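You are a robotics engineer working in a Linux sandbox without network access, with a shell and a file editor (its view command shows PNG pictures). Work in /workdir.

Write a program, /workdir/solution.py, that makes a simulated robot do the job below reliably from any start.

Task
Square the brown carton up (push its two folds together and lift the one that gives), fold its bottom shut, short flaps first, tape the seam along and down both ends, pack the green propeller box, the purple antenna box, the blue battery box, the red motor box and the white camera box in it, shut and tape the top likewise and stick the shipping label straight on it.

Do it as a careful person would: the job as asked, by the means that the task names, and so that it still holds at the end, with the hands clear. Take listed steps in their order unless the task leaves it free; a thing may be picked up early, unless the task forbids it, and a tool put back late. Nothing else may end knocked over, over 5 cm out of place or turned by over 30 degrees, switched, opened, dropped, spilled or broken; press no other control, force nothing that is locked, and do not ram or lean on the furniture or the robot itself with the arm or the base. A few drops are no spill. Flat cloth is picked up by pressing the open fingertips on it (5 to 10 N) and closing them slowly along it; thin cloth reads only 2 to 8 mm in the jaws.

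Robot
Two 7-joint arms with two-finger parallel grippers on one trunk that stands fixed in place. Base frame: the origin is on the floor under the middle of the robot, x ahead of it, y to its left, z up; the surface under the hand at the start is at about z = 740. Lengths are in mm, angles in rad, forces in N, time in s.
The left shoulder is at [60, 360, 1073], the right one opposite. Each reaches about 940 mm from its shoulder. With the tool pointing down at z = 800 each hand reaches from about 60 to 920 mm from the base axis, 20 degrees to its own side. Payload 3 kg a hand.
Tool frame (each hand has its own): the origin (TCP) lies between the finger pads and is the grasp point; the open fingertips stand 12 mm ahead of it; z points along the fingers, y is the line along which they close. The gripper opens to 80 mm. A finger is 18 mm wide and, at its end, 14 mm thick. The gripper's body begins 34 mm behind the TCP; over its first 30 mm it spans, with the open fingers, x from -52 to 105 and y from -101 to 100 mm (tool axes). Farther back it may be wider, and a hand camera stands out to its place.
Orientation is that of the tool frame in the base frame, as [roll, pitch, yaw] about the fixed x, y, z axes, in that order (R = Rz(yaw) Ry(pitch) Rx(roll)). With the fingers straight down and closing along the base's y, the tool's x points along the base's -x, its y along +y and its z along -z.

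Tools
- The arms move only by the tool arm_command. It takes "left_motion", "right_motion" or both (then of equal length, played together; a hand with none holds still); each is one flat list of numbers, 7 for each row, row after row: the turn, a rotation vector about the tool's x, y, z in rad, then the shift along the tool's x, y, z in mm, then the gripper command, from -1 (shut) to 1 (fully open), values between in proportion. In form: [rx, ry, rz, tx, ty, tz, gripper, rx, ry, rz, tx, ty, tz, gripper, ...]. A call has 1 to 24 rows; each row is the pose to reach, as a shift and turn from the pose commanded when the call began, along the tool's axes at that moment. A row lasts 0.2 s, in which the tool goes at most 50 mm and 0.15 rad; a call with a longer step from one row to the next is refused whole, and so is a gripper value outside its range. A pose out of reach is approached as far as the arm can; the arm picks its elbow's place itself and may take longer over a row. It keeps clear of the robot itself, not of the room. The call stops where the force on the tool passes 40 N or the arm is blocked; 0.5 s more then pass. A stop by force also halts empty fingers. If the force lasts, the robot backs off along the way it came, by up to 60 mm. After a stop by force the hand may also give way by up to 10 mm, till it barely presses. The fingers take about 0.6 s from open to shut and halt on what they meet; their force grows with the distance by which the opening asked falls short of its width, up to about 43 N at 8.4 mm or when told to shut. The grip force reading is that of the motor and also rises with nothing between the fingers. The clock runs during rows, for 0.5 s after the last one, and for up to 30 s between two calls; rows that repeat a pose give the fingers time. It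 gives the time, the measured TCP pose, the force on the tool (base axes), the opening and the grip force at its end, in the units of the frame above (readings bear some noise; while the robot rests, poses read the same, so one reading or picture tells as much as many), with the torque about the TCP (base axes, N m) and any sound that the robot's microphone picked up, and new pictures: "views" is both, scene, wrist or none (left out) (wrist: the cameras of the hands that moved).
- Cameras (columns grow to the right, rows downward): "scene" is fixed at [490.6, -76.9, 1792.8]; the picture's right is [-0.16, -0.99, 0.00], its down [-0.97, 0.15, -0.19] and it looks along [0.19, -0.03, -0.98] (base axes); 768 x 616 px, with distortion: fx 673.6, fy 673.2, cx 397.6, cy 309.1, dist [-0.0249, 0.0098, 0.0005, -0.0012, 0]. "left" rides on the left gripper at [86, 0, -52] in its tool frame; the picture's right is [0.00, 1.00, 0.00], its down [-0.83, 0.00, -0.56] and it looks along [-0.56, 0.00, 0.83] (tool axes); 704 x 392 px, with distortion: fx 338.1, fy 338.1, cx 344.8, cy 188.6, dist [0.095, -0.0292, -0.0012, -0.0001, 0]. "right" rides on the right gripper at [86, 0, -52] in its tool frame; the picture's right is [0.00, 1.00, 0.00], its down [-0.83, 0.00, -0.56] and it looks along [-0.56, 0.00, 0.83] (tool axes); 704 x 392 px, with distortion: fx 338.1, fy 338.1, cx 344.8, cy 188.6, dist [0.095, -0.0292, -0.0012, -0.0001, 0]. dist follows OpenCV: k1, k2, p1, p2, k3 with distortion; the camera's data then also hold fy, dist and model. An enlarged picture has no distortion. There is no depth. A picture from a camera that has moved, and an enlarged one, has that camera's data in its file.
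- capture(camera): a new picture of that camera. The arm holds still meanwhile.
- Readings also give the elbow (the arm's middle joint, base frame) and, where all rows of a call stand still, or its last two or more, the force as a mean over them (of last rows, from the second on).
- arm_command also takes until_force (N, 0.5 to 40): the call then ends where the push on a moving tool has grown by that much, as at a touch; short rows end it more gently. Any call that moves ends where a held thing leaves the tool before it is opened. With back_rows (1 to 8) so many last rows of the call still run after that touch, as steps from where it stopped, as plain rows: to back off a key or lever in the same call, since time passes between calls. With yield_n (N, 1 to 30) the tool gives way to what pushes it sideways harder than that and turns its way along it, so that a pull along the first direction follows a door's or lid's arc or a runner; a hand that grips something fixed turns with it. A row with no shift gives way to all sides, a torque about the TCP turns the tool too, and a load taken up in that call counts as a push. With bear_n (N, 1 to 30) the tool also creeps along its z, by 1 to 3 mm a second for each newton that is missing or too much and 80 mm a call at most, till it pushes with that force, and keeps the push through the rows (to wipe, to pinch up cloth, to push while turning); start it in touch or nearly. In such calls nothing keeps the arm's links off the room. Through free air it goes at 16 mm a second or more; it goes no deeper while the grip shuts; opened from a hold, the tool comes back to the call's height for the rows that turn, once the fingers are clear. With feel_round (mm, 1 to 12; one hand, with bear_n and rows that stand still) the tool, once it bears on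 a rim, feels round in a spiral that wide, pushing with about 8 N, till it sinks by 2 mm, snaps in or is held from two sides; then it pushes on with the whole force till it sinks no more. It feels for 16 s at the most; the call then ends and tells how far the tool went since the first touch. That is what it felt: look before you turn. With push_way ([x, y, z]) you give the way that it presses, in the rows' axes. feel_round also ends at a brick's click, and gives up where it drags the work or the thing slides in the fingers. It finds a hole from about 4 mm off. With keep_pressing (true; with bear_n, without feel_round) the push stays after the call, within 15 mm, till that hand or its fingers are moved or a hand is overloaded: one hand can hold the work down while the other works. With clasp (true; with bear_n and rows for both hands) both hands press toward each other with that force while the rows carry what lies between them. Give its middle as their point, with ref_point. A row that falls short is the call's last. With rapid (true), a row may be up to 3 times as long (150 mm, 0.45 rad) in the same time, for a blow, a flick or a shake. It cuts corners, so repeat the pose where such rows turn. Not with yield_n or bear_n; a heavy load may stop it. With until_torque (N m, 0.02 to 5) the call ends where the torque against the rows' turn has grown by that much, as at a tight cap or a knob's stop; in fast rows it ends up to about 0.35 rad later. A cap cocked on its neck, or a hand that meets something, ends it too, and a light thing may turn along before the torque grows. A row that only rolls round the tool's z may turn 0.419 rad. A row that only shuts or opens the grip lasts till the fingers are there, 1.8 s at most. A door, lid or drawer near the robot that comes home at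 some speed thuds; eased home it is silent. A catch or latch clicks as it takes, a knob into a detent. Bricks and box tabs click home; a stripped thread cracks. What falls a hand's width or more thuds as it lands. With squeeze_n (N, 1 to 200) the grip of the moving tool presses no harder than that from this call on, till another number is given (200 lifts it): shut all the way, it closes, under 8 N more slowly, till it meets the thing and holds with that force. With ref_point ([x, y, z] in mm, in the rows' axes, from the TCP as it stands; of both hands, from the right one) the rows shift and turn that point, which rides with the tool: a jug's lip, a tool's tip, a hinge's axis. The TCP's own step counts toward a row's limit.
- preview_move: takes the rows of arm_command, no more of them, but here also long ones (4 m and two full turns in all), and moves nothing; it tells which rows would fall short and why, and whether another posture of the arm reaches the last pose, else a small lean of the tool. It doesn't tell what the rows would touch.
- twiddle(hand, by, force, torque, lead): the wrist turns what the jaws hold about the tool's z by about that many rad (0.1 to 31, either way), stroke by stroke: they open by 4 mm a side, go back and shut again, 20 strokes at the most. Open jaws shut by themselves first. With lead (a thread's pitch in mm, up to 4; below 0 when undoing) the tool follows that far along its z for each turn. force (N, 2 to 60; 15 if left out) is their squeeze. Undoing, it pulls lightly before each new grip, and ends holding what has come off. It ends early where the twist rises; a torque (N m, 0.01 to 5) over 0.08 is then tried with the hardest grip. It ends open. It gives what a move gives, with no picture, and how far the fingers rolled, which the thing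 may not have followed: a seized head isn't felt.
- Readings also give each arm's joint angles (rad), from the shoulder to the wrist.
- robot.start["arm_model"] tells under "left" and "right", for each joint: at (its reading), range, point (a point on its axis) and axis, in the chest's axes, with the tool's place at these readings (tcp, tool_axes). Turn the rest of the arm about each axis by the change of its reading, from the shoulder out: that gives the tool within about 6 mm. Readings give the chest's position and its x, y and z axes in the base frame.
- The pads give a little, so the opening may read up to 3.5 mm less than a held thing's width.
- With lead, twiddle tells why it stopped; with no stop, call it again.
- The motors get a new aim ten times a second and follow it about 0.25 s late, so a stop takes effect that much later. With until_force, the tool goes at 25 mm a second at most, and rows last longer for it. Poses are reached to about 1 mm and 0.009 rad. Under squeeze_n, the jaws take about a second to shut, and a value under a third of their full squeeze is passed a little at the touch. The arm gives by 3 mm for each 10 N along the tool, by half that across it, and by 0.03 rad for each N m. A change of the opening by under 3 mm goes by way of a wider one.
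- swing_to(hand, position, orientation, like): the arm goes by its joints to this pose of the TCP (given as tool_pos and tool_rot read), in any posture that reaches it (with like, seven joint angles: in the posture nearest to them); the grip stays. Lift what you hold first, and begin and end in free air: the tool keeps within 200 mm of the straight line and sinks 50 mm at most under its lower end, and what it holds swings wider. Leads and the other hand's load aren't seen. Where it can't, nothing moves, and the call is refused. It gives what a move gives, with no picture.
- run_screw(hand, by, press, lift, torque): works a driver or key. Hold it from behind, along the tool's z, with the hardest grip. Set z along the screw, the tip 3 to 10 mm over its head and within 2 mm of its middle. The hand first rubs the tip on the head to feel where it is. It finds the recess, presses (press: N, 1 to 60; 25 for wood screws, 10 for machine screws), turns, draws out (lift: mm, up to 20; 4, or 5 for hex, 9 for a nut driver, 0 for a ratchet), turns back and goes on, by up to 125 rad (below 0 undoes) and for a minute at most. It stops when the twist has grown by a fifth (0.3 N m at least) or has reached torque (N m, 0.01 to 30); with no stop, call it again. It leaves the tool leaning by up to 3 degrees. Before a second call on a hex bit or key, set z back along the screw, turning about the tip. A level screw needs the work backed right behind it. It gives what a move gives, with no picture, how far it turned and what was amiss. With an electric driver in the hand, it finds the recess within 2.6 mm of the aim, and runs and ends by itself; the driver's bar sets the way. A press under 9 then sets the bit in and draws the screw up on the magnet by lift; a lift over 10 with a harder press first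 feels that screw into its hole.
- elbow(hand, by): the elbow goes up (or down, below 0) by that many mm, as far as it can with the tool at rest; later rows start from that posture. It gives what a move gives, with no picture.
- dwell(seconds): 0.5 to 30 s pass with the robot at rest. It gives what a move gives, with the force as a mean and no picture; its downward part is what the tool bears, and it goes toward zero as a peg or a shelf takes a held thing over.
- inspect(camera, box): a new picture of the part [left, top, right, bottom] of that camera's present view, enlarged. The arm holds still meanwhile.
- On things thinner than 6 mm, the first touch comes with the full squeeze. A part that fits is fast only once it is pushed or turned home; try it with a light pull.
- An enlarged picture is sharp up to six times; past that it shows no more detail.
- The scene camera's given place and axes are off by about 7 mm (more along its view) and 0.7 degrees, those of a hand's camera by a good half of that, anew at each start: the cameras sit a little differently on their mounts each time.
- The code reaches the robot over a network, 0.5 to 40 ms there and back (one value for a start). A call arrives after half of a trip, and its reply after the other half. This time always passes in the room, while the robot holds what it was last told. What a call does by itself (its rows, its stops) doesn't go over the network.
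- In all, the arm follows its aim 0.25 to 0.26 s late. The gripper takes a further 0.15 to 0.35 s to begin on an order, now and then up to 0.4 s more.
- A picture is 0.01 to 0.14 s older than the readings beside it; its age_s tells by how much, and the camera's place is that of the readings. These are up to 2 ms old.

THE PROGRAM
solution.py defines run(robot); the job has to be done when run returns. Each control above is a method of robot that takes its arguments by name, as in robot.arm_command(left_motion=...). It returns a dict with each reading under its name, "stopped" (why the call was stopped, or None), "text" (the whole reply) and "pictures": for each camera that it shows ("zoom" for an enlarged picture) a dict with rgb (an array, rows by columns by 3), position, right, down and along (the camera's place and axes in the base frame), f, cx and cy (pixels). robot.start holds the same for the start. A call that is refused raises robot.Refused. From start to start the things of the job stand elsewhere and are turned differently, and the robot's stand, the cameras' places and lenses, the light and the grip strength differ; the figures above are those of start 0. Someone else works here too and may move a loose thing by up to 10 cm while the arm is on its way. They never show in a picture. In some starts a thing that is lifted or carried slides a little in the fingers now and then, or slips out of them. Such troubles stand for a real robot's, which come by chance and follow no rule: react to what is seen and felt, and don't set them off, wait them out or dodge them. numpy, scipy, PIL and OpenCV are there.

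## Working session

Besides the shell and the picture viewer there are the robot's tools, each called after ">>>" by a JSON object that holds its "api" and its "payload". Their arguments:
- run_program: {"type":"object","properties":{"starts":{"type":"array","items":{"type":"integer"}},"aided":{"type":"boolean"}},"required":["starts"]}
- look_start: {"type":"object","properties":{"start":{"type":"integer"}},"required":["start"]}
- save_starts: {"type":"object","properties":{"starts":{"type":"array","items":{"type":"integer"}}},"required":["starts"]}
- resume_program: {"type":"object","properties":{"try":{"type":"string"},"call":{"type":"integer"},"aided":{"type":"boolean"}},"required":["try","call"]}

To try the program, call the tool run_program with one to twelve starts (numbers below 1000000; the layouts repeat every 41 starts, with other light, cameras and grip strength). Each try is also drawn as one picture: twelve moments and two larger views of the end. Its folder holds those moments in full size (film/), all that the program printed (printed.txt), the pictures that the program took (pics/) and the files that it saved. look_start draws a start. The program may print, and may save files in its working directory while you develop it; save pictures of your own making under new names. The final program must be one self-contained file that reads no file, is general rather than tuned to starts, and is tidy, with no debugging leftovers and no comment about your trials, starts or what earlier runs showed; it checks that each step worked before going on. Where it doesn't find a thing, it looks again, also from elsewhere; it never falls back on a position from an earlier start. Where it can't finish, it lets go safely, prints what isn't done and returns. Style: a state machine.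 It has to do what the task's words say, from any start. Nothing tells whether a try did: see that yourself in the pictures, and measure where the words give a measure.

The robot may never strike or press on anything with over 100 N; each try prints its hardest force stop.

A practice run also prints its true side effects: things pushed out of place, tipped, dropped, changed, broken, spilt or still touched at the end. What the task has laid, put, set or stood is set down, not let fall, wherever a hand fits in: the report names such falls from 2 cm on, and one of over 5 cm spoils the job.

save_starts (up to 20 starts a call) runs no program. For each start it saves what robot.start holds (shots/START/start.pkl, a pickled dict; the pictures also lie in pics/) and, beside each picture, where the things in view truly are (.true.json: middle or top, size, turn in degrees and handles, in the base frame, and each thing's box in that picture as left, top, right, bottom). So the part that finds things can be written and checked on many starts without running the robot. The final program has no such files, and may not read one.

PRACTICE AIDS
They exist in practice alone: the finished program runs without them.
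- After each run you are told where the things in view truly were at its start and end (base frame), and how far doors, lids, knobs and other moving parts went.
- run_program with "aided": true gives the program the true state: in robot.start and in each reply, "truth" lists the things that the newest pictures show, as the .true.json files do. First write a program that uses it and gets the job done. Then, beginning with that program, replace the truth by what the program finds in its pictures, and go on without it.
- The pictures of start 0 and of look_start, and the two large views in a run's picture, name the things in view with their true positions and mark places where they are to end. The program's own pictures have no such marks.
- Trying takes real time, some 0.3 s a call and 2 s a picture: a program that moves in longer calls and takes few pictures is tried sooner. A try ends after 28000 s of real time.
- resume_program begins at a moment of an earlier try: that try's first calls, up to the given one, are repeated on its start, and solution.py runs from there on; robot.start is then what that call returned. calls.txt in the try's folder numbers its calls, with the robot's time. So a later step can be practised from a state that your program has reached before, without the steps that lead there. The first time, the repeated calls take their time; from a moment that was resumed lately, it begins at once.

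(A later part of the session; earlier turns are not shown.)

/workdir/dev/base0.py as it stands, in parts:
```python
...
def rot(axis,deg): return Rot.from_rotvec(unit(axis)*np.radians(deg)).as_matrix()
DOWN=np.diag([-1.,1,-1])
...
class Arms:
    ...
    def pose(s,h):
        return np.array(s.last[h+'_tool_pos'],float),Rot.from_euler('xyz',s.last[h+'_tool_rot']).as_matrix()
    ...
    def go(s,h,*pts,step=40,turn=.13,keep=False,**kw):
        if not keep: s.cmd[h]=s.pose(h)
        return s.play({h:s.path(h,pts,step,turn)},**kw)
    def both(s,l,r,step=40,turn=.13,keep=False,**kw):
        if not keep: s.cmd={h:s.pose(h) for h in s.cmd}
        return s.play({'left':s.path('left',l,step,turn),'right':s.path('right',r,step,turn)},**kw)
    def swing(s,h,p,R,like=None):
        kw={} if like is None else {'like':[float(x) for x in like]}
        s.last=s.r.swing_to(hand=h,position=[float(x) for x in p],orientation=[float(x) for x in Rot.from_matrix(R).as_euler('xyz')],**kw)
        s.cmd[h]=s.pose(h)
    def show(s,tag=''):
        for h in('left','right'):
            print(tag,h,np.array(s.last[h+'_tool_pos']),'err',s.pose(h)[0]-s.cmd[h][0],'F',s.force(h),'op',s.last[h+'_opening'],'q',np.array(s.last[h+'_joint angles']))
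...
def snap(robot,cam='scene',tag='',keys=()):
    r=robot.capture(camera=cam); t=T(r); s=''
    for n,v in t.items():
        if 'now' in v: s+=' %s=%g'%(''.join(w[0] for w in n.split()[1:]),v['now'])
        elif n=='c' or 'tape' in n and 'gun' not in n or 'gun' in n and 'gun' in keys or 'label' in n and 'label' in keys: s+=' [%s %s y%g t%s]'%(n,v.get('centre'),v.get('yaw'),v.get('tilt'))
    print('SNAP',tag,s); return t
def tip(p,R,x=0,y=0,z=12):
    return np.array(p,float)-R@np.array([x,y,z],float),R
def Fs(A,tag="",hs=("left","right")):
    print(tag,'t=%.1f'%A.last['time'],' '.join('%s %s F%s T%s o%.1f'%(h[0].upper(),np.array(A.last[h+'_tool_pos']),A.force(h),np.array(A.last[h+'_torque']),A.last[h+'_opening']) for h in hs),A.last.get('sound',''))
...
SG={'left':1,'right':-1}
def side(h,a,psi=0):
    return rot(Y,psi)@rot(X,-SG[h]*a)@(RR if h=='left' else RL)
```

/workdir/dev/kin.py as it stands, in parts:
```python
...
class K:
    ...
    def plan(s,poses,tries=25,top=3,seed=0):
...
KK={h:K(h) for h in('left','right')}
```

```bash
cd /workdir; cat > dev/k4.py <<'E'
exec(open('/workdir/dev/kin.py').read())
def gunpose(roller,d,m,grip,tilt,flip):
    m=np.radians(m); xg=-Z*np.cos(m)+d*np.sin(m); yg=-Z*np.sin(m)-d*np.cos(m); G=np.column_stack([xg,yg,np.cross(xg,yg)])
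    return roller+G@[grip-142,-17.6+51,0], G@rot(Y,-tilt)@rot(Z,180*flip)@DOWN
for tilt,flip in ((15,0),(30,0),(20,1),(45,1)):
  print('tilt',tilt,'flip',flip)
  for g,yaw in (((610,-436),11),((620,-590),-13),((770,-590),19)):
    G=rot(Z,yaw); print(' pick',g,end=''); KK['right'].plan([(np.array([*g,z])+G@[-55,-17.6,0],G@rot(Y,-tilt)@rot(Z,180*flip)@DOWN) for z in (769,900)],tries=10,top=1)
  for cx,cy in ((520,-190),(520,-280),(600,-280),(600,-90)):
    for z in (916,846):
        c=np.array([cx,cy,z]); d=Y
        P=[gunpose(c+d*a+Z*b,d,m,-55,tilt,flip) for a,b,m in ((-120,-45,5),(-120,12,5),(-60,12,5),(0,12,0),(60,12,-20),(120,12,-40),(120,-30,-45),(120,-60,-45),(130,-60,-20))]
        print(' ',cx,cy,z,end=''); KK['right'].plan(P,tries=10,top=1)
E
time python3 dev/k4.py
```

```text
tilt 15 flip 0
 pick (610, -436)  margin 0.64 elbowz 1190 wristz 967 [-2.1  -1.08  2.02  2.31  1.78  0.89 -1.51] -> [-1.89 -0.89  1.68  2.4   1.43  0.94 -1.34] -> [-1.89 -0.89  1.68  2.4   1.43  0.94 -1.34]
 pick (620, -590)  margin 0.71 elbowz 1262 wristz 951 [-1.22  0.74  0.63  2.19 -1.28  0.28  0.69] -> [-1.54  0.46  1.03  2.33 -0.79  0.42  0.32] -> [-1.54  0.46  1.03  2.33 -0.79  0.42  0.32]
 pick (770, -590)  margin 0.86 elbowz 1214 wristz 956 [-0.45  0.87  0.07  1.63  0.28  0.46 -0.98] -> [-0.44  0.62  0.04  1.69  0.25  0.65 -0.92] -> [-0.44  0.62  0.04  1.69  0.25  0.65 -0.92]
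  520 -190 916  margin 0.15 elbowz 1191 wristz 1123 [-2.05  1.24  1.79  2.82 -2.71  0.71 -1.41] -> [-1.33  0.6   2.14  2.56 -2.07  1.24 -1.42] -> [-0.71 -0.22  1.49  2.39 -1.82  0.76 -1.03]
  520 -190 846  none
  520 -280 916  margin 0.19 elbowz 1129 wristz 1097 [-2.2   1.41  1.65  2.72 -2.67  0.51 -1.72] -> [-1.59  0.86  2.17  2.73 -2.23  1.2  -1.55] -> [-0.5  -0.4   1.11  2.54 -2.03  0.55 -0.83]
  520 -280 846  none
  600 -280 916  margin 0.17 elbowz 1138 wristz 1102 [-1.92  1.37  1.62  2.49 -2.69  0.55 -1.66] -> [-1.39  0.81  1.92  2.51 -2.33  1.13 -1.58] -> [-1.03  0.16  1.59  2.39 -2.2   0.88 -1.09]
  600 -280 846  none
  600 -90 916  margin 0.22 elbowz 1269 wristz 1110 [ 1.48 -0.64 -1.29  2.55 -2.64  0.75 -0.85] -> [ 1.77  0.16 -1.09  2.11 -1.76  0.71 -1.28] -> [ 1.7   0.52 -1.    1.96 -1.57  0.6  -1.17]
  600 -90 846  margin 0.05 elbowz 1234 wristz 1040 [-1.44  0.73  1.58  2.58 -2.81  0.91 -0.82] -> [-0.37  0.44  1.22  2.18 -2.11  1.19 -1.28] -> [ 0.05  0.64  0.91  2.   -2.15  1.31 -1.23]
tilt 30 flip 0
 pick (610, -436)  margin 0.57 elbowz 1305 wristz 978 [ 0.15  0.53 -0.27  2.27  2.12  0.3  -2.32] -> [ 0.1   0.14 -0.19  2.47  1.45  0.17 -1.68] -> [ 0.1   0.14 -0.19  2.47  1.45  0.17 -1.68]
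 pick (620, -590)  margin 0.70 elbowz 1208 wristz 933 [-1.52  0.97  0.87  2.16 -2.1   0.35  1.23] -> [-1.64  0.56  1.03  2.34 -1.49  0.2   0.86] -> [-1.64  0.56  1.03  2.34 -1.49  0.2   0.86]
 pick (770, -590)  margin 0.86 elbowz 1214 wristz 953 [-0.27  0.87 -0.13  1.65  1.16  0.45 -1.69] -> [-0.18  0.61 -0.25  1.77  0.98  0.57 -1.48] -> [-0.18  0.61 -0.25  1.77  0.98  0.57 -1.48]
  520 -190 916  margin 0.36 elbowz 1339 wristz 1146 [ 0.88 -0.71 -1.06  2.67 -2.36  0.3  -1.23] -> [ 0.89 -0.29 -0.21  2.45 -1.52  0.79 -1.59] -> [ 0.89 -0.03 -0.09  2.34 -1.55  0.83 -1.39]
  520 -190 846  margin 0.29 elbowz 1258 wristz 1080 [ 1.15 -0.98 -1.43  2.74 -2.55  0.57 -1.37] -> [ 1.66 -0.29 -0.94  2.49 -1.75  0.95 -1.4 ] -> [ 1.76  0.2  -1.    2.34 -1.59  0.69 -1.19]
  520 -280 916  margin 0.35 elbowz 1287 wristz 1149 [ 0.87 -0.89 -1.32  2.63 -2.28  0.23 -1.64] -> [ 0.94 -0.49 -0.44  2.6  -1.68  0.75 -1.64] -> [ 0.95 -0.2  -0.32  2.52 -1.71  0.76 -1.36]
  520 -280 846  margin 0.27 elbowz 1215 wristz 1082 [ 1.01 -1.1  -1.56  2.66 -2.51  0.4  -1.66] -> [ 1.49 -0.57 -0.95  2.66 -1.94  0.99 -1.48] -> [ 1.71 -0.08 -1.07  2.53 -1.87  0.8  -1.14]
  600 -280 916  margin 0.58 elbowz 1290 wristz 1146 [ 1.2  -0.83 -1.49  2.39 -2.28  0.26 -1.6 ] -> [ 1.29 -0.32 -0.86  2.38 -1.76  0.7  -1.64] -> [ 1.31 -0.   -0.81  2.31 -1.75  0.62 -1.37]
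  600 -280 846  margin 0.42 elbowz 1178 wristz 1074 [-1.86  1.21  1.51  2.45 -2.44  0.5  -1.78] -> [-1.27  0.69  1.78  2.45 -2.08  1.08 -1.59] -> [-0.7   0.4   1.29  2.34 -2.03  0.97 -1.3 ]
  600 -90 916  margin 0.58 elbowz 1264 wristz 1125 [ 1.46 -0.58 -1.3   2.46 -2.23  0.5  -1.18] -> [ 1.64  0.14 -0.96  2.05 -1.32  0.7  -1.66] -> [ 1.59  0.46 -0.9   1.92 -1.14  0.6  -1.6 ]
  600 -90 846  margin 0.41 elbowz 1218 wristz 1068 [-1.47  0.97  1.6   2.53 -2.45  0.81 -1.3 ] -> [-0.45  0.56  1.35  2.09 -1.85  1.22 -1.52] -> [-0.02  0.69  1.02  1.92 -1.9   1.27 -1.42]
tilt 20 flip 1
 pick (610, -436)  margin 0.59 elbowz 1198 wristz 940 [ 1.67 -1.03 -2.14  2.3  -1.77  0.51 -2.46] -> [ 1.42 -0.79 -1.78  2.44 -1.3   0.56 -2.72] -> [ 1.42 -0.79 -1.78  2.44 -1.3   0.56 -2.72]
 pick (620, -590)  margin 0.67 elbowz 1261 wristz 944 [-1.18  0.73  0.55  2.17 -1.49  0.17 -2.25] -> [-1.53  0.44  0.98  2.37 -0.87  0.29 -2.75] -> [-1.53  0.44  0.98  2.37 -0.87  0.29 -2.75]
 pick (770, -590)  margin 0.39 elbowz 1144 wristz 963 [ 0.33  1.19 -0.94  1.57  1.54  0.94  1.58] -> [ 0.42  0.99 -1.09  1.66  1.35  1.06  1.68] -> [ 0.42  0.99 -1.09  1.66  1.35  1.06  1.68]
  520 -190 916  none
  520 -190 846  none
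  520 -280 916  margin 0.08 elbowz 1186 wristz 1012 [-1.   -0.61  0.83  2.76  2.43  0.66 -2.11] -> [-0.84 -0.98  1.41  2.42  2.42 -0.05 -1.72] -> [-0.93 -1.15  1.69  2.34  2.33 -0.08 -1.34]
  520 -280 846  margin 0.13 elbowz 1082 wristz 1034 [ 0.97 -1.51 -1.69  2.72 -2.73  0.56  1.29] -> [ 1.79 -1.04 -1.25  2.77 -2.36  1.42  1.55] -> [ 2.2  -0.89 -1.52  2.65 -2.38  1.53  1.79]
  600 -280 916  margin 0.22 elbowz 1138 wristz 1107 [ 1.22 -1.38 -1.51  2.49 -2.51  0.57  1.32] -> [ 1.8  -0.88 -1.22  2.49 -2.23  1.19  1.46] -> [ 2.15 -0.73 -1.48  2.42 -2.27  1.25  1.69]
  600 -280 846  margin 0.14 elbowz 1088 wristz 1039 [ 1.25 -1.49 -1.67  2.49 -2.73  0.59  1.35] -> [ 1.92 -1.05 -1.41  2.55 -2.45  1.33  1.48] -> [ 2.27 -0.99 -1.65  2.45 -2.5   1.44  1.67]
  600 -90 916  none
  600 -90 846  none
tilt 45 flip 1
 pick (610, -436)  margin 0.39 elbowz 1312 wristz 973 [-0.05  0.49 -0.17  2.34  2.48  0.55  0.36] -> [-0.06  0.13 -0.11  2.45  2.18  0.33  0.68] -> [-0.06  0.13 -0.11  2.45  2.18  0.33  0.68]
 pick (620, -590)  margin 0.24 elbowz 1113 wristz 901 [-1.8   1.31  1.05  2.21 -2.62  0.52 -1.8 ] -> [-1.91  1.    1.27  2.34 -2.26  0.42 -1.87] -> [-1.91  1.    1.27  2.34 -2.26  0.42 -1.87]
 pick (770, -590)  margin 0.85 elbowz 1215 wristz 950 [-0.39  0.86 -0.02  1.66  1.61  0.51  0.96] -> [-0.35  0.59 -0.08  1.8   1.4   0.54  1.23] -> [-0.35  0.59 -0.08  1.8   1.4   0.54  1.23]
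  520 -190 916  margin 0.32 elbowz 1155 wristz 1103 [-0.32 -0.44  0.51  2.72  1.41  0.1  -1.1 ] -> [-0.76 -1.04  1.3   2.42  0.62  0.55  0.06] -> [-0.84 -1.02  1.53  2.34  0.53  0.49  0.31]
  520 -190 846  margin 0.33 elbowz 1117 wristz 1035 [-0.59 -0.26  0.76  2.6   2.19  0.1  -1.9 ] -> [-0.82 -1.1   1.48  2.47  0.83  0.46  0.01] -> [-0.92 -1.07  1.71  2.36  0.66  0.38  0.31]
  520 -280 916  margin 0.31 elbowz 1163 wristz 1094 [-0.35 -0.4   0.27  2.69  1.36  0.21 -1.29] -> [-0.71 -0.97  1.18  2.59  0.65  0.42 -0.12] -> [-0.79 -0.94  1.45  2.54  0.59  0.33  0.14]
  520 -280 846  margin 0.30 elbowz 1120 wristz 1026 [-0.24 -0.2   0.17  2.61  1.94  0.15 -1.91] -> [-0.81 -0.97  1.41  2.64  0.9   0.29 -0.21] -> [-0.91 -0.96  1.68  2.55  0.78  0.2   0.09]
  600 -280 916  margin 0.51 elbowz 1184 wristz 1098 [-0.47 -0.16  0.41  2.46  1.32  0.16 -1.26] -> [-0.98 -0.74  1.32  2.41  0.41  0.3   0.01] -> [-1.1  -0.81  1.59  2.35  0.41  0.25  0.2 ]
  600 -280 846  margin 0.38 elbowz 1125 wristz 1025 [ 1.77 -0.1  -1.8   2.34  1.92  0.02 -1.95] -> [-1.12 -0.81  1.56  2.44  0.73  0.19 -0.16] -> [-1.22 -0.91  1.8   2.35  0.69  0.15  0.07]
  600 -90 916  margin 0.49 elbowz 1246 wristz 1158 [-0.25 -0.14  0.29  2.54 -0.82 -0.08  0.94] -> [ 0.08  0.16  0.7   1.93 -1.1   0.95  1.22] -> [ 0.19  0.44  0.75  1.78 -1.31  1.11  1.4 ]
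  600 -90 846  margin 0.36 elbowz 1189 wristz 1069 [-1.45  0.51  1.54  2.41 -1.94  0.38  1.72] -> [-1.41 -0.39  2.03  2.04 -0.71  0.57  1.13] -> [-1.43 -0.75  2.07  1.9  -0.3   0.5   1.  ]
real	0m37.286s
user	0m37.102s
sys	0m0.165s
```

```bash
cd /workdir; cat > dev/k4.py <<'E'
exec(open('/workdir/dev/kin.py').read())
def gunpose(roller,d,m,grip,tilt,flip):
    m=np.radians(m); xg=-Z*np.cos(m)+d*np.sin(m); yg=-Z*np.sin(m)-d*np.cos(m); G=np.column_stack([xg,yg,np.cross(xg,yg)])
    return roller+G@[grip-142,-17.6+51,0], G@rot(Y,-tilt)@rot(Z,180*flip)@DOWN
for az in (135,150,180):
 for tilt,flip in ((0,0),(15,0),(0,1),(30,1)):
  print('az',az,'tilt',tilt,'flip',flip)
  for cx,cy in ((520,-190),(560,-90)):
    for z in (916,846):
        c=np.array([cx,cy,z]); d=rot(Z,az)@X
        P=[gunpose(c+d*a+Z*b,d,m,-55,tilt,flip) for a,b,m in ((-120,-45,5),(-120,12,5),(-60,12,5),(0,12,0),(60,12,-20),(120,12,-40),(120,-30,-45),(120,-60,-45),(130,-60,-20))]
        print(' ',cx,cy,z,end=''); KK['right'].plan(P,tries=8,top=1)
E
time python3 dev/k4.py
```

```text
az 135 tilt 0 flip 0
  520 -190 916  none
  520 -190 846  none
  560 -90 916  none
  560 -90 846  none
az 135 tilt 15 flip 0
  520 -190 916  margin 0.07 elbowz 1108 wristz 1034 [-1.54  1.42  1.44  2.34 -1.37  0.06 -3.24] -> [-1.52  1.37  1.86  2.76 -2.47  0.58 -2.17] -> [-1.42  1.13  1.84  2.86 -2.79  0.72 -1.67]
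  520 -190 846  none
  560 -90 916  margin 0.12 elbowz 1139 wristz 1049 [-1.19  1.31  1.4   2.04 -2.06 -0.01 -2.4 ] -> [-1.12  1.24  1.8   2.53 -2.55  0.72 -1.99] -> [-0.97  0.95  1.72  2.59 -2.74  0.83 -1.55]
  560 -90 846  none
az 135 tilt 0 flip 1
  520 -190 916  none
  520 -190 846  none
  560 -90 916  none
  560 -90 846  none
az 135 tilt 30 flip 1
  520 -190 916  margin 0.26 elbowz 1141 wristz 1049 [-0.57 -0.04  0.52  2.31  1.56  0.74 -1.97] -> [-0.22 -0.8   0.88  2.7   2.03  0.4  -1.98] -> [-0.32 -1.09  1.29  2.78  2.34  0.51 -1.82]
  520 -190 846  margin 0.12 elbowz 1086 wristz 980 [-0.69  0.13  0.67  2.31  1.66  0.67 -2.19] -> [-0.35 -0.73  1.04  2.73  2.39  0.45 -2.3 ] -> [-0.43 -1.24  1.56  2.8   2.61  0.63 -1.83]
  560 -90 916  margin 0.45 elbowz 1153 wristz 1047 [-0.69  0.15  0.91  2.15  1.59  0.46 -1.95] -> [-0.5  -0.6   1.24  2.38  2.16  0.23 -2.03] -> [-0.59 -1.01  1.5   2.44  2.35  0.4  -1.77]
  560 -90 846  margin 0.20 elbowz 1094 wristz 978 [-0.75  0.39  1.01  2.13  1.72  0.32 -2.24] -> [-0.67 -0.6   1.42  2.4   2.53  0.3  -2.36] -> [-0.66 -1.2   1.66  2.46  2.57  0.5  -1.78]
az 150 tilt 0 flip 0
  520 -190 916  none
  520 -190 846  none
  560 -90 916  none
  560 -90 846  none
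az 150 tilt 15 flip 0
  520 -190 916  none
  520 -190 846  none
  560 -90 916  none
  560 -90 846  none
az 150 tilt 0 flip 1
  520 -190 916  none
  520 -190 846  none
  560 -90 916  none
  560 -90 846  none
az 150 tilt 30 flip 1
  520 -190 916  margin 0.07 elbowz 1159 wristz 1076 [-0.57  0.12  0.54  2.14  1.32  0.89 -1.95] -> [-0.24 -0.88  0.7   2.81  1.86  0.77 -2.08] -> [-0.16 -1.05  1.    2.96  2.21  0.76 -2.08]
  520 -190 846  none
  560 -90 916  margin 0.20 elbowz 1148 wristz 1072 [-0.67  0.34  0.92  2.    1.21  0.58 -1.82] -> [-0.44 -0.73  1.05  2.54  2.02  0.65 -2.07] -> [-0.44 -0.97  1.3   2.66  2.33  0.71 -2.04]
  560 -90 846  margin 0.00 elbowz 1090 wristz 1001 [-0.58  0.47  0.83  2.01  1.3   0.51 -2.01] -> [-0.46 -0.51  1.13  2.55  2.28  0.54 -2.44] -> [-0.56 -1.14  1.54  2.69  2.58  0.84 -2.04]
az 180 tilt 0 flip 0
  520 -190 916  none
  520 -190 846  none
  560 -90 916  margin 0.05 elbowz 1283 wristz 1096 [-0.06  0.62  0.21  1.61  1.54  1.41  1.  ] -> [-0.1  -0.21  0.27  2.56  1.73  1.49  0.44] -> [-0.05 -0.23  0.27  2.78  1.78  1.51  0.24]
  560 -90 846  margin 0.10 elbowz 1252 wristz 1034 [-0.08  0.74  0.24  1.59  1.52  1.39  0.91] -> [-0.15 -0.04  0.32  2.57  1.72  1.48  0.26] -> [-0.14  0.01  0.34  2.74  1.76  1.49  0.03]
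az 180 tilt 15 flip 0
  520 -190 916  none
  520 -190 846  none
  560 -90 916  none
  560 -90 846  margin 0.00 elbowz 1272 wristz 1068 [0.01 0.66 0.16 1.59 1.36 1.26 1.03] -> [ 0.02 -0.19  0.24  2.6   1.69  1.19  0.4 ] -> [ 0.09 -0.18  0.23  2.8   1.83  1.19  0.17]
az 180 tilt 0 flip 1
  520 -190 916  none
  520 -190 846  none
  560 -90 916  margin 0.06 elbowz 1284 wristz 1097 [ 0.2   0.61 -0.12  1.61  1.69  1.53 -2.13] -> [ 0.27 -0.2  -0.08  2.55  1.69  1.43 -2.71] -> [ 0.27 -0.22 -0.05  2.77  1.75  1.44 -2.91]
  560 -90 846  margin 0.07 elbowz 1107 wristz 1028 [-0.7   1.19  1.17  1.65  0.76  0.87 -2.02] -> [-1.37  1.07  1.67  2.6   1.1   0.53 -2.74] -> [-1.39  1.23  1.53  2.78  1.1   0.38 -2.96]
az 180 tilt 30 flip 1
  520 -190 916  none
  520 -190 846  none
  560 -90 916  margin 0.01 elbowz 1304 wristz 1154 [ 0.34  0.53 -0.22  1.54  1.24  1.3  -1.88] -> [ 0.52 -0.41 -0.11  2.57  1.38  0.79 -2.34] -> [ 0.54 -0.49 -0.04  2.8   1.62  0.73 -2.55]
  560 -90 846  margin 0.00 elbowz 1283 wristz 1097 [ 0.31  0.62 -0.17  1.56  1.27  1.25 -1.99] -> [ 0.48 -0.28 -0.08  2.61  1.56  0.8  -2.57] -> [ 0.37 -0.3   0.12  2.8   1.83  0.81 -2.82]
real	0m30.750s
user	0m30.609s
sys	0m0.162s
```

```bash
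cd /workdir; cat > dev/k4.py <<'E'
exec(open('/workdir/dev/kin.py').read())
import io,contextlib
def gunpose(roller,d,m,grip,tilt,flip):
    m=np.radians(m); xg=-Z*np.cos(m)+d*np.sin(m); yg=-Z*np.sin(m)-d*np.cos(m); G=np.column_stack([xg,yg,np.cross(xg,yg)])
    return roller+G@[grip-142,-17.6+51,0], G@rot(Y,-tilt)@rot(Z,180*flip)@DOWN
for name,seq in (('air',((-120,-45,15),(-120,12,15),(-60,12,15),(0,12,15),(60,12,15),(120,12,15),(180,12,20),(180,12,45),(180,12,65))),('wall',((-120,-45,5),(-120,12,5),(-60,12,5),(0,12,0),(60,12,-20),(120,12,-40),(120,-30,-45),(120,-60,-45),(130,-60,-20)))):
 for az in (120,150,180):
  for tilt,flip in ((0,0),(15,0),(22,1)):
    s=''
    for cx,cy in ((540,-190),(540,-90),(620,-190),(620,-90),(620,-280)):
      for z in (916,846):
        c=np.array([cx,cy,z]); d=rot(Z,az)@X
        P=[gunpose(c+d*a+Z*b,d,m,-55,tilt,flip) for a,b,m in seq]
        with contextlib.redirect_stdout(io.StringIO()): o=KK['right'].plan(P,tries=7,top=1)
        s+=' %.2f'%o[0][0] if o else '  -  '
      s+=' |'
    print(name,az,tilt,flip,s,flush=True)
E
time python3 dev/k4.py
```

```text
air 120 0 0   -    -   |  -    -   |  -    -   |  -    -   | 0.15 0.11 |
air 120 15 0  0.25 0.05 | 0.09  -   | 0.28 0.10 | 0.04  -   | 0.50 0.37 |
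air 120 22 1  0.38 0.22 | 0.30 0.06 | 0.51 0.32 | 0.00  -   | 0.57 0.53 |
air 150 0 0  0.22 0.21 | 0.35 0.33 | 0.46 0.45 | 0.51 0.54 | 0.44 0.44 |
air 150 15 0  0.30 0.27 | 0.43 0.40 | 0.34 0.46 | 0.42 0.55 | 0.31 0.42 |
air 150 22 1  0.34 0.35 | 0.54 0.45 | 0.57 0.55 | 0.68 0.66 | 0.55 0.52 |
air 180 0 0  0.40 0.45 | 0.41 0.46 | 0.30 0.39 | 0.30 0.40 | 0.31 0.40 |
air 180 15 0  0.38 0.42 | 0.29 0.39 | 0.25 0.34 | 0.18 0.26 | 0.30 0.38 |
air 180 22 1  0.56 0.52 | 0.58 0.54 | 0.71 0.66 | 0.68 0.63 | 0.54 0.61 |
wall 120 0 0   -    -   |  -    -   |  -    -   |  -    -   |  -    -   |
wall 120 15 0  0.27 0.08 | 0.28 0.09 | 0.16 0.00 | 0.30 0.14 | 0.07  -   |
wall 120 22 1  0.32 0.03 | 0.36 0.15 | 0.11  -   |  -    -   | 0.04 0.06 |
wall 150 0 0   -    -   |  -    -   | 0.14 0.15 | 0.07 0.08 | 0.03 0.06 |
wall 150 15 0   -    -   |  -    -   | 0.07 0.02 |  -    -   | 0.03 0.03 |
wall 150 22 1   -    -   | 0.01  -   | 0.04  -   |  -    -   | 0.08 0.04 |
wall 180 0 0   -   0.03 |  -   0.04 | 0.22 0.26 | 0.23 0.27 | 0.31 0.34 |
wall 180 15 0   -    -   |  -    -   | 0.10 0.12 | 0.15 0.17 | 0.17 0.18 |
wall 180 22 1   -    -   |  -    -   | 0.05 0.06 | 0.13 0.12 | 0.10 0.11 |
real	1m52.112s
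user	1m51.872s
sys	0m0.168s
```

```bash
cd /workdir; cat > dev/k5.py <<'E'
exec(open('/workdir/dev/kin.py').read())
def gunpose(roller,d,m,grip,tilt,flip):
    m=np.radians(m); xg=-Z*np.cos(m)+d*np.sin(m); yg=-Z*np.sin(m)-d*np.cos(m); G=np.column_stack([xg,yg,np.cross(xg,yg)])
    return roller+G@[grip-142,-17.6+51,0], G@rot(Y,-tilt)@rot(Z,180*flip)@DOWN
seq=((-120,-45,15),(-120,12,15),(-60,12,15),(0,12,15),(60,12,15),(120,12,15),(180,12,20),(180,12,45),(180,12,65))
for az in (150,180):
  for z in (916,846):
    c=np.array([560,-170,z]); d=rot(Z,az)@X
    print(az,z); KK['right'].plan([gunpose(c+d*a+Z*b,d,m,-55,22,1) for a,b,m in seq],tries=20,top=3)
for g,yaw in (((625,-505),19),((620,-590),-13),((770,-590),19),((620,-340),0),((770,-390),-13)):
    G=rot(Z,yaw); print(' pick',g); KK['right'].plan([(np.array([*g,z])+G@[-55,-17.6,0],G@rot(Y,-22)@rot(Z,180)@DOWN) for z in (769,900)],tries=20,top=3)
E
time python3 dev/k5.py
```

```text
150 916
  margin 0.42 elbowz 1325 wristz 1084 [ 0.67  0.5  -0.89  1.89  1.72  1.37 -1.85] -> [ 1.05 -0.26 -0.86  2.4   1.47  0.74 -1.84] -> [ 1.01  0.43 -1.06  2.35  1.82  1.65 -1.35]
  margin 0.41 elbowz 1299 wristz 1084 [-1.04  0.68  1.17  1.93  0.92  0.64 -1.68] -> [-1.76  0.45  2.01  2.41  1.32  0.55 -1.8 ] -> [-1.16  0.6   1.24  2.35  1.31  0.86 -1.35]
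  margin 0.41 elbowz 1342 wristz 1086 [-0.07  0.35 -0.01  1.89  1.47  1.09 -1.86] -> [ 0.04 -0.17  0.08  2.4   1.59  0.94 -1.85] -> [ 0.03  0.23 -0.03  2.34  1.64  1.35 -1.39]
150 846
  margin 0.40 elbowz 1296 wristz 1019 [ 0.63  0.63 -0.84  1.9   1.82  1.41 -1.96] -> [ 1.03 -0.06 -0.9   2.42  1.67  0.89 -2.04] -> [ 0.83  0.59 -0.86  2.31  1.9   1.72 -1.46]
  margin 0.39 elbowz 1319 wristz 1021 [ 0.07  0.46 -0.17  1.89  1.58  1.13 -1.99] -> [ 0.21 -0.04 -0.09  2.42  1.69  0.93 -2.04] -> [ 0.16  0.4  -0.16  2.29  1.69  1.41 -1.52]
  margin 0.37 elbowz 1308 wristz 1021 [-0.63  0.55  0.65  1.9   1.29  0.84 -1.95] -> [-0.7  -0.06  0.81  2.42  1.71  0.97 -2.03] -> [-0.69  0.52  0.73  2.29  1.48  1.06 -1.52]
180 916
  margin 0.62 elbowz 1242 wristz 1071 [-0.52  0.83  0.79  1.39  0.7   1.22 -1.6 ] -> [-0.97  0.14  1.03  2.11  1.13  1.33 -1.85] -> [-0.84  0.69  0.93  2.01  0.81  1.32 -1.13]
  margin 0.61 elbowz 1264 wristz 1081 [-0.11  0.69  0.18  1.36  1.1   1.43 -1.74] -> [-0.17  0.08  0.19  2.1   1.21  1.42 -1.88] -> [-0.18  0.47  0.18  1.97  1.13  1.63 -1.3 ]
  margin 0.60 elbowz 1249 wristz 1085 [ 0.43  0.78 -0.64  1.34  1.56  1.74 -1.8 ] -> [ 0.74  0.11 -0.75  2.1   1.26  1.49 -1.9 ] -> [ 0.63  0.6  -0.75  1.95  1.43  1.98 -1.39]
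180 846
  margin 0.58 elbowz 1219 wristz 1007 [-0.46  0.9   0.7   1.41  0.73  1.18 -1.71] -> [-0.83  0.28  0.92  2.15  1.09  1.21 -1.96] -> [-0.71  0.79  0.78  1.97  0.8   1.29 -1.23]
  margin 0.57 elbowz 1240 wristz 1016 [-0.02  0.78  0.05  1.37  1.18  1.43 -1.85] -> [-0.04  0.18  0.06  2.14  1.24  1.37 -2.02] -> [-0.06  0.61  0.05  1.93  1.16  1.62 -1.41]
  margin 0.57 elbowz 1226 wristz 1020 [ 0.39  0.86 -0.57  1.35  1.56  1.69 -1.89] -> [ 0.65  0.23 -0.67  2.13  1.33  1.49 -2.04] -> [ 0.51  0.71 -0.61  1.91  1.42  1.92 -1.48]
 pick (625, -505)
  margin 0.62 elbowz 1204 wristz 970 [ 0.74  1.02 -1.06  2.2   1.83  0.93  1.27] -> [ 0.94  0.78 -1.35  2.29  1.49  0.94  1.45] -> [ 0.94  0.78 -1.35  2.29  1.49  0.94  1.45]
  margin 0.53 elbowz 1177 wristz 928 [ 1.59 -1.09 -2.16  2.19 -1.55  0.46 -2.95] -> [ 1.37 -0.92 -1.82  2.32 -1.2   0.6  -3.12] -> [ 1.37 -0.92 -1.82  2.32 -1.2   0.6  -3.12]
  margin 0.41 elbowz 1225 wristz 928 [-1.36  0.89  0.79  2.2  -1.35  0.24 -3.  ] -> [-1.69  0.73  1.23  2.34 -0.98  0.44 -3.24] -> [-1.69  0.73  1.23  2.34 -0.98  0.44 -3.24]
 pick (620, -590)
  margin 0.68 elbowz 1190 wristz 940 [ 1.54 -1.05 -2.16  2.18 -1.8   0.54 -2.23] -> [ 1.33 -0.81 -1.86  2.32 -1.39  0.57 -2.47] -> [ 1.33 -0.81 -1.86  2.32 -1.39  0.57 -2.47]
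  margin 0.66 elbowz 1261 wristz 943 [-1.16  0.73  0.52  2.16 -1.61  0.13 -2.13] -> [-1.5   0.42  0.94  2.38 -0.9   0.23 -2.73] -> [-1.5   0.42  0.94  2.38 -0.9   0.23 -2.73]
  margin 0.41 elbowz 1282 wristz 933 [-0.64  0.62  0.02  2.26 -0.99 -0.16 -2.53] -> [-1.35  0.34  0.8   2.41 -0.67  0.16 -2.89] -> [-1.35  0.34  0.8   2.41 -0.67  0.16 -2.89]
 pick (770, -590)
  margin 0.43 elbowz 1147 wristz 961 [ 0.32  1.18 -0.92  1.59  1.57  0.93  1.55] -> [ 0.42  0.97 -1.08  1.67  1.38  1.04  1.65] -> [ 0.42  0.97 -1.08  1.67  1.38  1.04  1.65]
  margin 0.32 elbowz 1088 wristz 928 [ 1.82 -1.4  -2.04  1.6  -1.32  0.72 -3.32] -> [ 1.73 -1.25 -1.86  1.68 -1.19  0.89 -3.33] -> [ 1.73 -1.25 -1.86  1.68 -1.19  0.89 -3.33]
  margin 0.28 elbowz 1111 wristz 928 [-1.26  1.31  1.    1.61 -1.19  0.64 -3.36] -> [-1.37  1.15  1.2   1.69 -1.07  0.8  -3.37] -> [-1.37  1.15  1.2   1.69 -1.07  0.8  -3.37]
 pick (620, -340)
  margin 0.57 elbowz 1188 wristz 950 [-1.3   1.08  1.08  2.35 -1.99  0.7  -1.9 ] -> [-1.53  0.82  1.41  2.47 -1.55  0.67 -2.12] -> [-1.53  0.82  1.41  2.47 -1.55  0.67 -2.12]
  margin 0.55 elbowz 1160 wristz 948 [ 1.78 -1.18 -2.01  2.36 -2.02  0.8  -1.95] -> [ 1.59 -0.97 -1.68  2.47 -1.62  0.81 -2.12] -> [ 1.59 -0.97 -1.68  2.47 -1.62  0.81 -2.12]
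  margin 0.46 elbowz 1294 wristz 966 [-0.43  0.57  0.25  2.23 -1.99  0.05 -1.4 ] -> [-0.73  0.15  0.63  2.58 -0.64  0.07 -2.64] -> [-0.73  0.15  0.63  2.58 -0.64  0.07 -2.64]
 pick (770, -390)
  margin 0.83 elbowz 1238 wristz 946 [-0.48  0.8   0.35  1.89 -1.22  0.25 -2.03] -> [-0.68  0.53  0.61  2.03 -0.89  0.4  -2.32] -> [-0.68  0.53  0.61  2.03 -0.89  0.4  -2.32]
  margin 0.63 elbowz 1251 wristz 935 [-0.09  0.74 -0.03  1.98 -0.58  0.05 -2.45] -> [-0.28  0.44  0.2   2.08 -0.49  0.28 -2.58] -> [-0.28  0.44  0.2   2.08 -0.49  0.28 -2.58]
  margin 0.59 elbowz 1251 wristz 928 [ 0.1   0.74 -0.14  2.02  0.09  0.02 -2.98] -> [ 0.15  0.44 -0.2   2.1   0.02  0.24 -2.95] -> [ 0.15  0.44 -0.2   2.1   0.02  0.24 -2.95]
real	0m14.662s
user	0m14.617s
sys	0m0.160s
```

```bash
cd /workdir; cat >> dev/base0.py <<'E'
def carry(A,c0,az0,c1,az1,half,psi0=0,psi1=0,lift=15,a=68):
    def P(h,c,gap,psi,az,op=60):
        W=rot(Z,az-90)
        return tip(c+W@Y*SG[h]*(half+gap),W@side(h,a,psi),9)+(op,)
    def to(seq,**kw): A.both([P('left',*q) for q in seq],[P('right',*q) for q in seq],**kw)
    to([(c0+[0,0,150],50,psi0,az0),(c0,30,psi0,az0)])
    to([(c0,20,psi0,az0)])
    to([(c0,-4,psi0,az0)],step=6,keep=True); Fs(A,'clasp')
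    up=np.array([0,0,lift])
    to([(c0+up+(c1-c0)*t,-4,psi0+(psi1-psi0)*t,az0+(az1-az0)*t) for t in np.linspace(0,1,14)]+[(c1+[0,0,8],-4,psi1,az1)],keep=True)
    to([(c1,-4,psi1,az1)],keep=True,step=4); Fs(A,'down')
    to([(c1,20,psi1,az1),(c1+[0,0,150],60,psi1,az1)],keep=True,step=20)
def gunpose(roller,d,m,grip=-50):
    m=np.radians(m); xg=-Z*np.cos(m)+d*np.sin(m); yg=-Z*np.sin(m)-d*np.cos(m); G=np.column_stack([xg,yg,np.cross(xg,yg)])
    return roller+G@[grip-142,-17.6+51,0], G@DOWN
def tapes(t):
    for n,v in t.items():
        if 'tape' in n: print('   ',{k:w for k,w in v.items() if k!='box'})
E
cat > dev/e7.py <<'E'
def run(robot):
    A=Arms(robot); Fs(A)
    A.both([(A.pose('left')[0]+[0,100,60],None)],[(A.pose('right')[0]+[0,-100,60],None)])
    carry(A,np.array([519,-191,865.]),93,np.array([570,-170,865.]),150,108.6); A.show()
    t=snap(robot); print(t['c inside'])
    G=rot(Z,19); g=np.array([625,-505,769.])+G@[-50,-17.6,0]
    A.go('right',(A.pose('right')[0]+[0,-50,60],None))
    A.swing('right',g+[0,0,200],G@DOWN,like=[-.1,.2,0,2.2,0,.8,0])
    A.go('right',(g+[0,0,60],G@DOWN,60)); A.go('right',(g+[0,0,15],G@DOWN,60)); A.go('right',(g,G@DOWN,60)); A.show()
    A.go('right',(g,G@DOWN,0),(g,G@DOWN,0),(g,G@DOWN,0),(g,G@DOWN,0),(g,G@DOWN,0),keep=True); Fs(A); print(A.last['right_grasp_force'])
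    A.go('right',(g+[0,0,250],G@DOWN),keep=True,step=20); Fs(A); t=snap(robot); tapes(t)
    c=np.array([570,-170,917.]); d=rot(Z,150)@X
    A.go('right',gunpose(c-d*190+Z*70,d,15)); A.show(); Fs(A); t=snap(robot); tapes(t)
    W=rot(Z,60)
    def H(z,op=70,s=82): return tip(c+d*s+Z*z,W@side('left',60),-9)+(op,)
    A.go('left',H(100));A.go('left',H(60)); A.show()
    for z in (40,25,12,5,2,0):
        A.go('left',H(z),keep=True,step=8); Fs(A,z); 
    snap(robot); robot.capture(camera='left')
E
cat dev/base0.py dev/e7.py > solution.py
```

```text
(no output)
```

>>> {"api": "resume_program", "payload": {"try": "runs/022_start21", "call": 106, "aided": true}}

```text
start 21: the program ran to its end; ended at 216 s after 28 calls; force stops 0; side effects: order front bottom is still touched; order gun is still touched; picture: runs/023_start21/film.png
truly, at the start (base frame, mm): brown carton middle [638.0, -160.0, 742.0], turned -90.0 degrees; green propeller box middle [617.0, 77.0, 752.0], turned 122.0 degrees; brown carton inside top [593.0, -160.0, 818.0], turned -90.0 degrees; purple antenna box middle [625.0, 169.0, 753.0], turned 80.0 degrees; blue battery box middle [382.0, 27.0, 756.0], turned -137.0 degrees; red motor box middle [518.0, 18.0, 757.0], turned -85.0 degrees; white camera box middle [620.0, -10.0, 756.0], turned -17.0 degrees; shipping label middle [775.0, 52.0, 815.0], turned -67.0 degrees; brown carton back wall middle [639.0, -310.0, 751.0], turned to 178.0 degrees (shut 90.0, open 0.0); brown carton back bottom flap middle [550.0, -310.0, 751.0], turned to 0.0 degrees (shut 90.0, open 0.0); brown carton back top flap middle [728.0, -309.0, 751.0], turned to 0.0 degrees (shut 90.0, open 0.0); folded orange t-shirt middle [635.0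, 353.0, 792.0], turned -90.0 degrees; brown carton front bottom flap middle [549.0, -160.0, 742.0], turned to 0.0 degrees (shut 90.0, open 0.0); brown carton left wall middle [638.0, -130.0, 748.0], turned to 2.0 degrees (shut 90.0, open 0.0); red tape gun middle [625.0, -505.0, 769.0], turned 19.0 degrees; brown carton left bottom flap middle [553.0, -130.0, 748.0], turned to 0.0 degrees (shut 90.0, open 0.0)
truly, at the end (base frame, mm): brown carton middle [506.0, -201.0, 866.0], turned -59.0 degrees; green propeller box middle [617.0, 77.0, 752.0], turned 122.0 degrees; brown carton inside top [572.0, -162.0, 911.0], turned -59.0 degrees; purple antenna box middle [625.0, 169.0, 753.0], turned 80.0 degrees; blue battery box middle [382.0, 27.0, 756.0], turned -137.0 degrees; red motor box middle [518.0, 18.0, 757.0], turned -85.0 degrees; white camera box middle [620.0, -10.0, 756.0], turned -17.0 degrees; shipping label middle [775.0, 52.0, 815.0], turned -67.0 degrees; brown carton left bottom flap middle [537.0, -104.0, 915.0], turned to 87.2 degrees (shut 90.0, open 0.0); brown carton front bottom flap middle [527.0, -189.0, 946.0], turned to 41.2 degrees (shut 90.0, open 0.0); red tape gun middle [808.0, -311.0, 1112.0], turned 147.0 degrees; brown carton left wall middle [518.0, -71.0, 866.0], turned to 89.6 degrees (shut 90.0, open 0.0); brown carton back bottom flap middle [617.0, -137.0, 946.0], turned to 40.9 degrees (shut 90.0, open 0.0); brown carton right bottom flap middle [607.0, -222.0, 911.0], turned to 93.5 degrees (shut 90.0, open 0.0); brown carton back wall middle [638.0, -124.0, 866.0], turned to 90.4 degrees (shut 90.0, open 0.0); brown carton left top flap middle [518.0, -71.0, 782.0], turned to 0.0 degrees (shut 90.0, open 0.0)
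truly, parts that move: brown carton back wall turns from 90 (shut) to 0 (open) degrees: 178 at the start, 89.8 to 178 on the way, 90.4 at the end; brown carton back bottom flap turns from 90 (shut) to 0 (open) degrees: 0 at the start, 0 to 81.8 on the way, 40.9 at the end; brown carton back top flap turns from 90 (shut) to 0 (open) degrees: 0 at the start, 0 to 1.1 on the way, 1.1 at the end; brown carton front bottom flap turns from 90 (shut) to 0 (open) degrees: 0 at the start, 0 to 82.2 on the way, 41.2 at the end; brown carton left wall turns from 90 (shut) to 0 (open) degrees: 2 at the start, 2 to 90.2 on the way, 89.6 at the end; brown carton left bottom flap turns from 90 (shut) to 0 (open) degrees: 0 at the start, 0 to 160.5 on the way, 87.2 at the end; brown carton right bottom flap turns from 90 (shut) to 0 (open) degrees: 73.2 at the start, 73.2 to 172 on the way, 93.5 at the end; brown carton right wall turns from 90 (shut) to 0 (open) degrees: 89.9 at the start, 88.1 to 90.2 on the way, 89.1 at the end
] T[-0.03  0.03 -0.01] o59.9 R [ 583.9 -538.6  768.6] F[-2.   0.1  2.6] T[0.15 0.25 0.05] o21.9 
30.1
 t=201.4 L [ 445.9  -27.9 1018.8] F[-0.7  0.   1. ] T[-0.02 -0.03 -0.01] o59.9 R [ 582.3 -537.3 1018.3] F[ 0.1  0.4 -4.6] T[-0.17  0.3   0.01] o21.9 
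SNAP   [c [492.0, -221.0, 866.0] y-54 t90] lbf=87.1 lw=89.1 fbf=40.6 bbf=40.6 ltf=0 bw=90.9 rbf=93.7 ftf=0.4
    {'name': 'red tape gun', 'centre': [624.0, -504.0, 1018.0], 'size': [307.0, 125.0, 58.0], 'yaw': 19.0, 'tilt': 1, 'foot_top_z': [987.0, 1049.0], 'handles': [[541.0, -552.0, 1019.0]]}
 left [ 445.8  -27.6 1018.9] err [34.37 50.85  7.75] F [0.4 0.3 0.3] op 59.9 q [ 0.53 -0.08  0.25  2.45  2.7   0.45  0.35]
 right [ 804.1 -308.7 1164.8] err [-1.42 -2.72  0.99] F [-0.6  0.  -4. ] op 21.9 q [-0.46  0.46  0.38  1.65  1.66  1.15  1.26]
 t=206.5 L [ 445.8  -27.6 1018.9] F[0.4 0.3 0.3] T[-0.01 -0.01 -0.01] o59.9 R [ 804.1 -308.7 1164.8] F[-0.6  0.  -4. ] T[-0.04  0.05 -0.02] o21.9 
SNAP   [c [492.0, -221.0, 866.0] y-54 t90] lbf=87.1 lw=89.1 fbf=40.6 bbf=40.6 ltf=0 bw=90.9 rbf=93.7 ftf=0.4
    {'name': 'red tape gun', 'centre': [808.0, -310.0, 1112.0], 'size': [307.0, 125.0, 58.0], 'yaw': 146.0, 'tilt': 91, 'foot_top_z': [947.0, 1276.0], 'handles': [[813.0, -315.0, 1207.0]]}
 left [ 493.1 -126.5  993.8] err [-0.78 -0.45  3.01] F [ 0.2 -0.2 -0.2] op 70.3 q [-1.05 -0.89  1.93  1.97  2.54  0.1   1.53]
 right [ 804.2 -308.8 1165. ] err [-1.32 -2.82  1.19] F [ 0.3  0.1 -4.3] op 21.9 q [-0.46  0.46  0.38  1.65  1.65  1.14  1.26]
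40 t=212.0 L [ 491.1 -126.9  973.1] F[-1.2  0.2  2.1] T[ 0.1  -0.03  0.04] o70.2 R [ 804.2 -308.7 1165.1] F[ 0.5 -0.5 -3.5] T[-0.02  0.   -0.01] o21.9 
25 t=213.0 L [ 492.2 -127.1  956.8] F[ 0.4 -0.6  0.5] T[ 0.02 -0.01  0.01] o70.3 R [ 804.2 -308.7 1165.1] F[-0.2  0.8 -3.9] T[-0.01  0.04  0.02] o21.9 
12 t=213.9 L [ 492.  -127.3  943.5] F[-0.1  0.1 -0.2] T[-0.01 -0.03  0.01] o70.4 R [ 804.2 -308.8 1165.1] F[ 0.4 -0.9 -4.4] T[-0.01  0.04  0.01] o21.9 
5 t=214.6 L [ 492.1 -127.   936.1] F[-1.   0.7  0.4] T[-0.02 -0.02 -0.02] o70.3 R [ 804.2 -308.7 1165.1] F[ 0.6 -0.3 -4.1] T[ 0.    0.01 -0.02] o21.9 
2 t=215.4 L [ 492.6 -127.9  933.7] F[-0.8  0.3  0.8] T[-0.04  0.04  0.03] o70.4 R [ 804.2 -308.8 1165. ] F[-0.7  0.4 -4. ] T[-0.02  0.01  0.02] o21.9 
0 t=216.1 L [ 492.8 -127.1  931.2] F[ 0.1 -0.2  0.8] T[0.   0.02 0.04] o70.3 R [ 804.2 -308.8 1165.1] F[ 0.5  0.7 -4.8] T[0.03 0.02 0.02] o21.9 
SNAP   [c [506.0, -201.0, 866.0] y-59 t90] lbf=87.2 fbf=41.2 lw=89.6 bbf=40.9 rbf=93.5 bw=90.4 ltf=0
```

```bash
cd /workdir; cut -c1-200 runs/023_start21/printed.txt | head -14; tail -1 runs/023_start21/calls.txt
```

```text
 t=177.5 L [ 658.2 -130.1 1032.7] F[-0.4 -0.7  0.2] T[-0.01 -0.02 -0.01] o50.2 R [ 379.3 -256.5 1035.1] F[-0.4  0.2 -0.7] T[-0.03 -0.02  0.  ] o50.2 
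clasp t=183.3 L [514.3 -68.8 862.4] F[0.2 5.1 0.7] T[-0.01  0.05 -0.08] o59.8 R [ 525.2 -315.1  862.5] F[ 0.5 -3.   0. ] T[0.   0.02 0.07] o60.1 
down t=186.6 L [480.8 -77.3 866.4] F[-5.5  6.3 -0.7] T[ 0.   -0.02  0.3 ] o59.9 R [ 625.1 -279.1  867.6] F[ 4.3 -5.4  0.5] T[ 0.03  0.   -0.3 ] o60.1 
 left [ 445.7  -27.8 1018.4] err [34.27 50.65  7.25] F [ 0.  -0.1  0.2] op 59.9 q [ 0.53 -0.08  0.25  2.45  2.69  0.45  0.35]
 right [ 663.5 -324.9 1018.8] err [-65.07 -63.35   7.65] F [0.5 0.  0.1] op 60.1 q [-0.61  0.92  0.68  1.19  0.39  1.94  0.97]
SNAP   [c [492.0, -221.0, 866.0] y-54 t90] lbf=87.1 rbf=93.7 lw=89.1 rw=89.1 fbf=40.6 bbf=40.6 ltf=0 rtf=-0 bw=90.9
{'name': 'brown carton inside', 'top': [554.0, -175.0, 911.0], 'size': [198.0, 138.0], 'yaw': -54.0}
 left [ 445.6  -27.6 1019. ] err [34.17 50.85  7.85] F [-0.2  0.8  0.4] op 59.9 q [ 0.53 -0.08  0.25  2.45  2.7   0.45  0.35]
 right [ 583.5 -538.4  768.9] err [ 0.05 -0.48 -0.1 ] F [ 0.1  0.  -0.5] op 60.1 q [-0.47  0.57  0.13  2.17 -0.18  0.41 -0.54]
 t=198.2 L [ 445.7  -27.8 1018.9] F[0.8 0.2 0.7] T[-0.03  0.03 -0.01] o59.9 R [ 583.9 -538.6  768.6] F[-2.   0.1  2.6] T[0.15 0.25 0.05] o21.9 
30.1
 t=201.4 L [ 445.9  -27.9 1018.8] F[-0.7  0.   1. ] T[-0.02 -0.03 -0.01] o59.9 R [ 582.3 -537.3 1018.3] F[ 0.1  0.4 -4.6] T[-0.17  0.3   0.01] o21.9 
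SNAP   [c [492.0, -221.0, 866.0] y-54 t90] lbf=87.1 lw=89.1 fbf=40.6 bbf=40.6 ltf=0 bw=90.9 rbf=93.7 ftf=0.4
    {'name': 'red tape gun', 'centre': [624.0, -504.0, 1018.0], 'size': [307.0, 125.0, 58.0], 'yaw': 19.0, 'tilt': 1, 'foot_top_z': [987.0, 1049.0], 'handles': [[541.0, -552.0, 1019.0]]}
134 216.2 s capture
```

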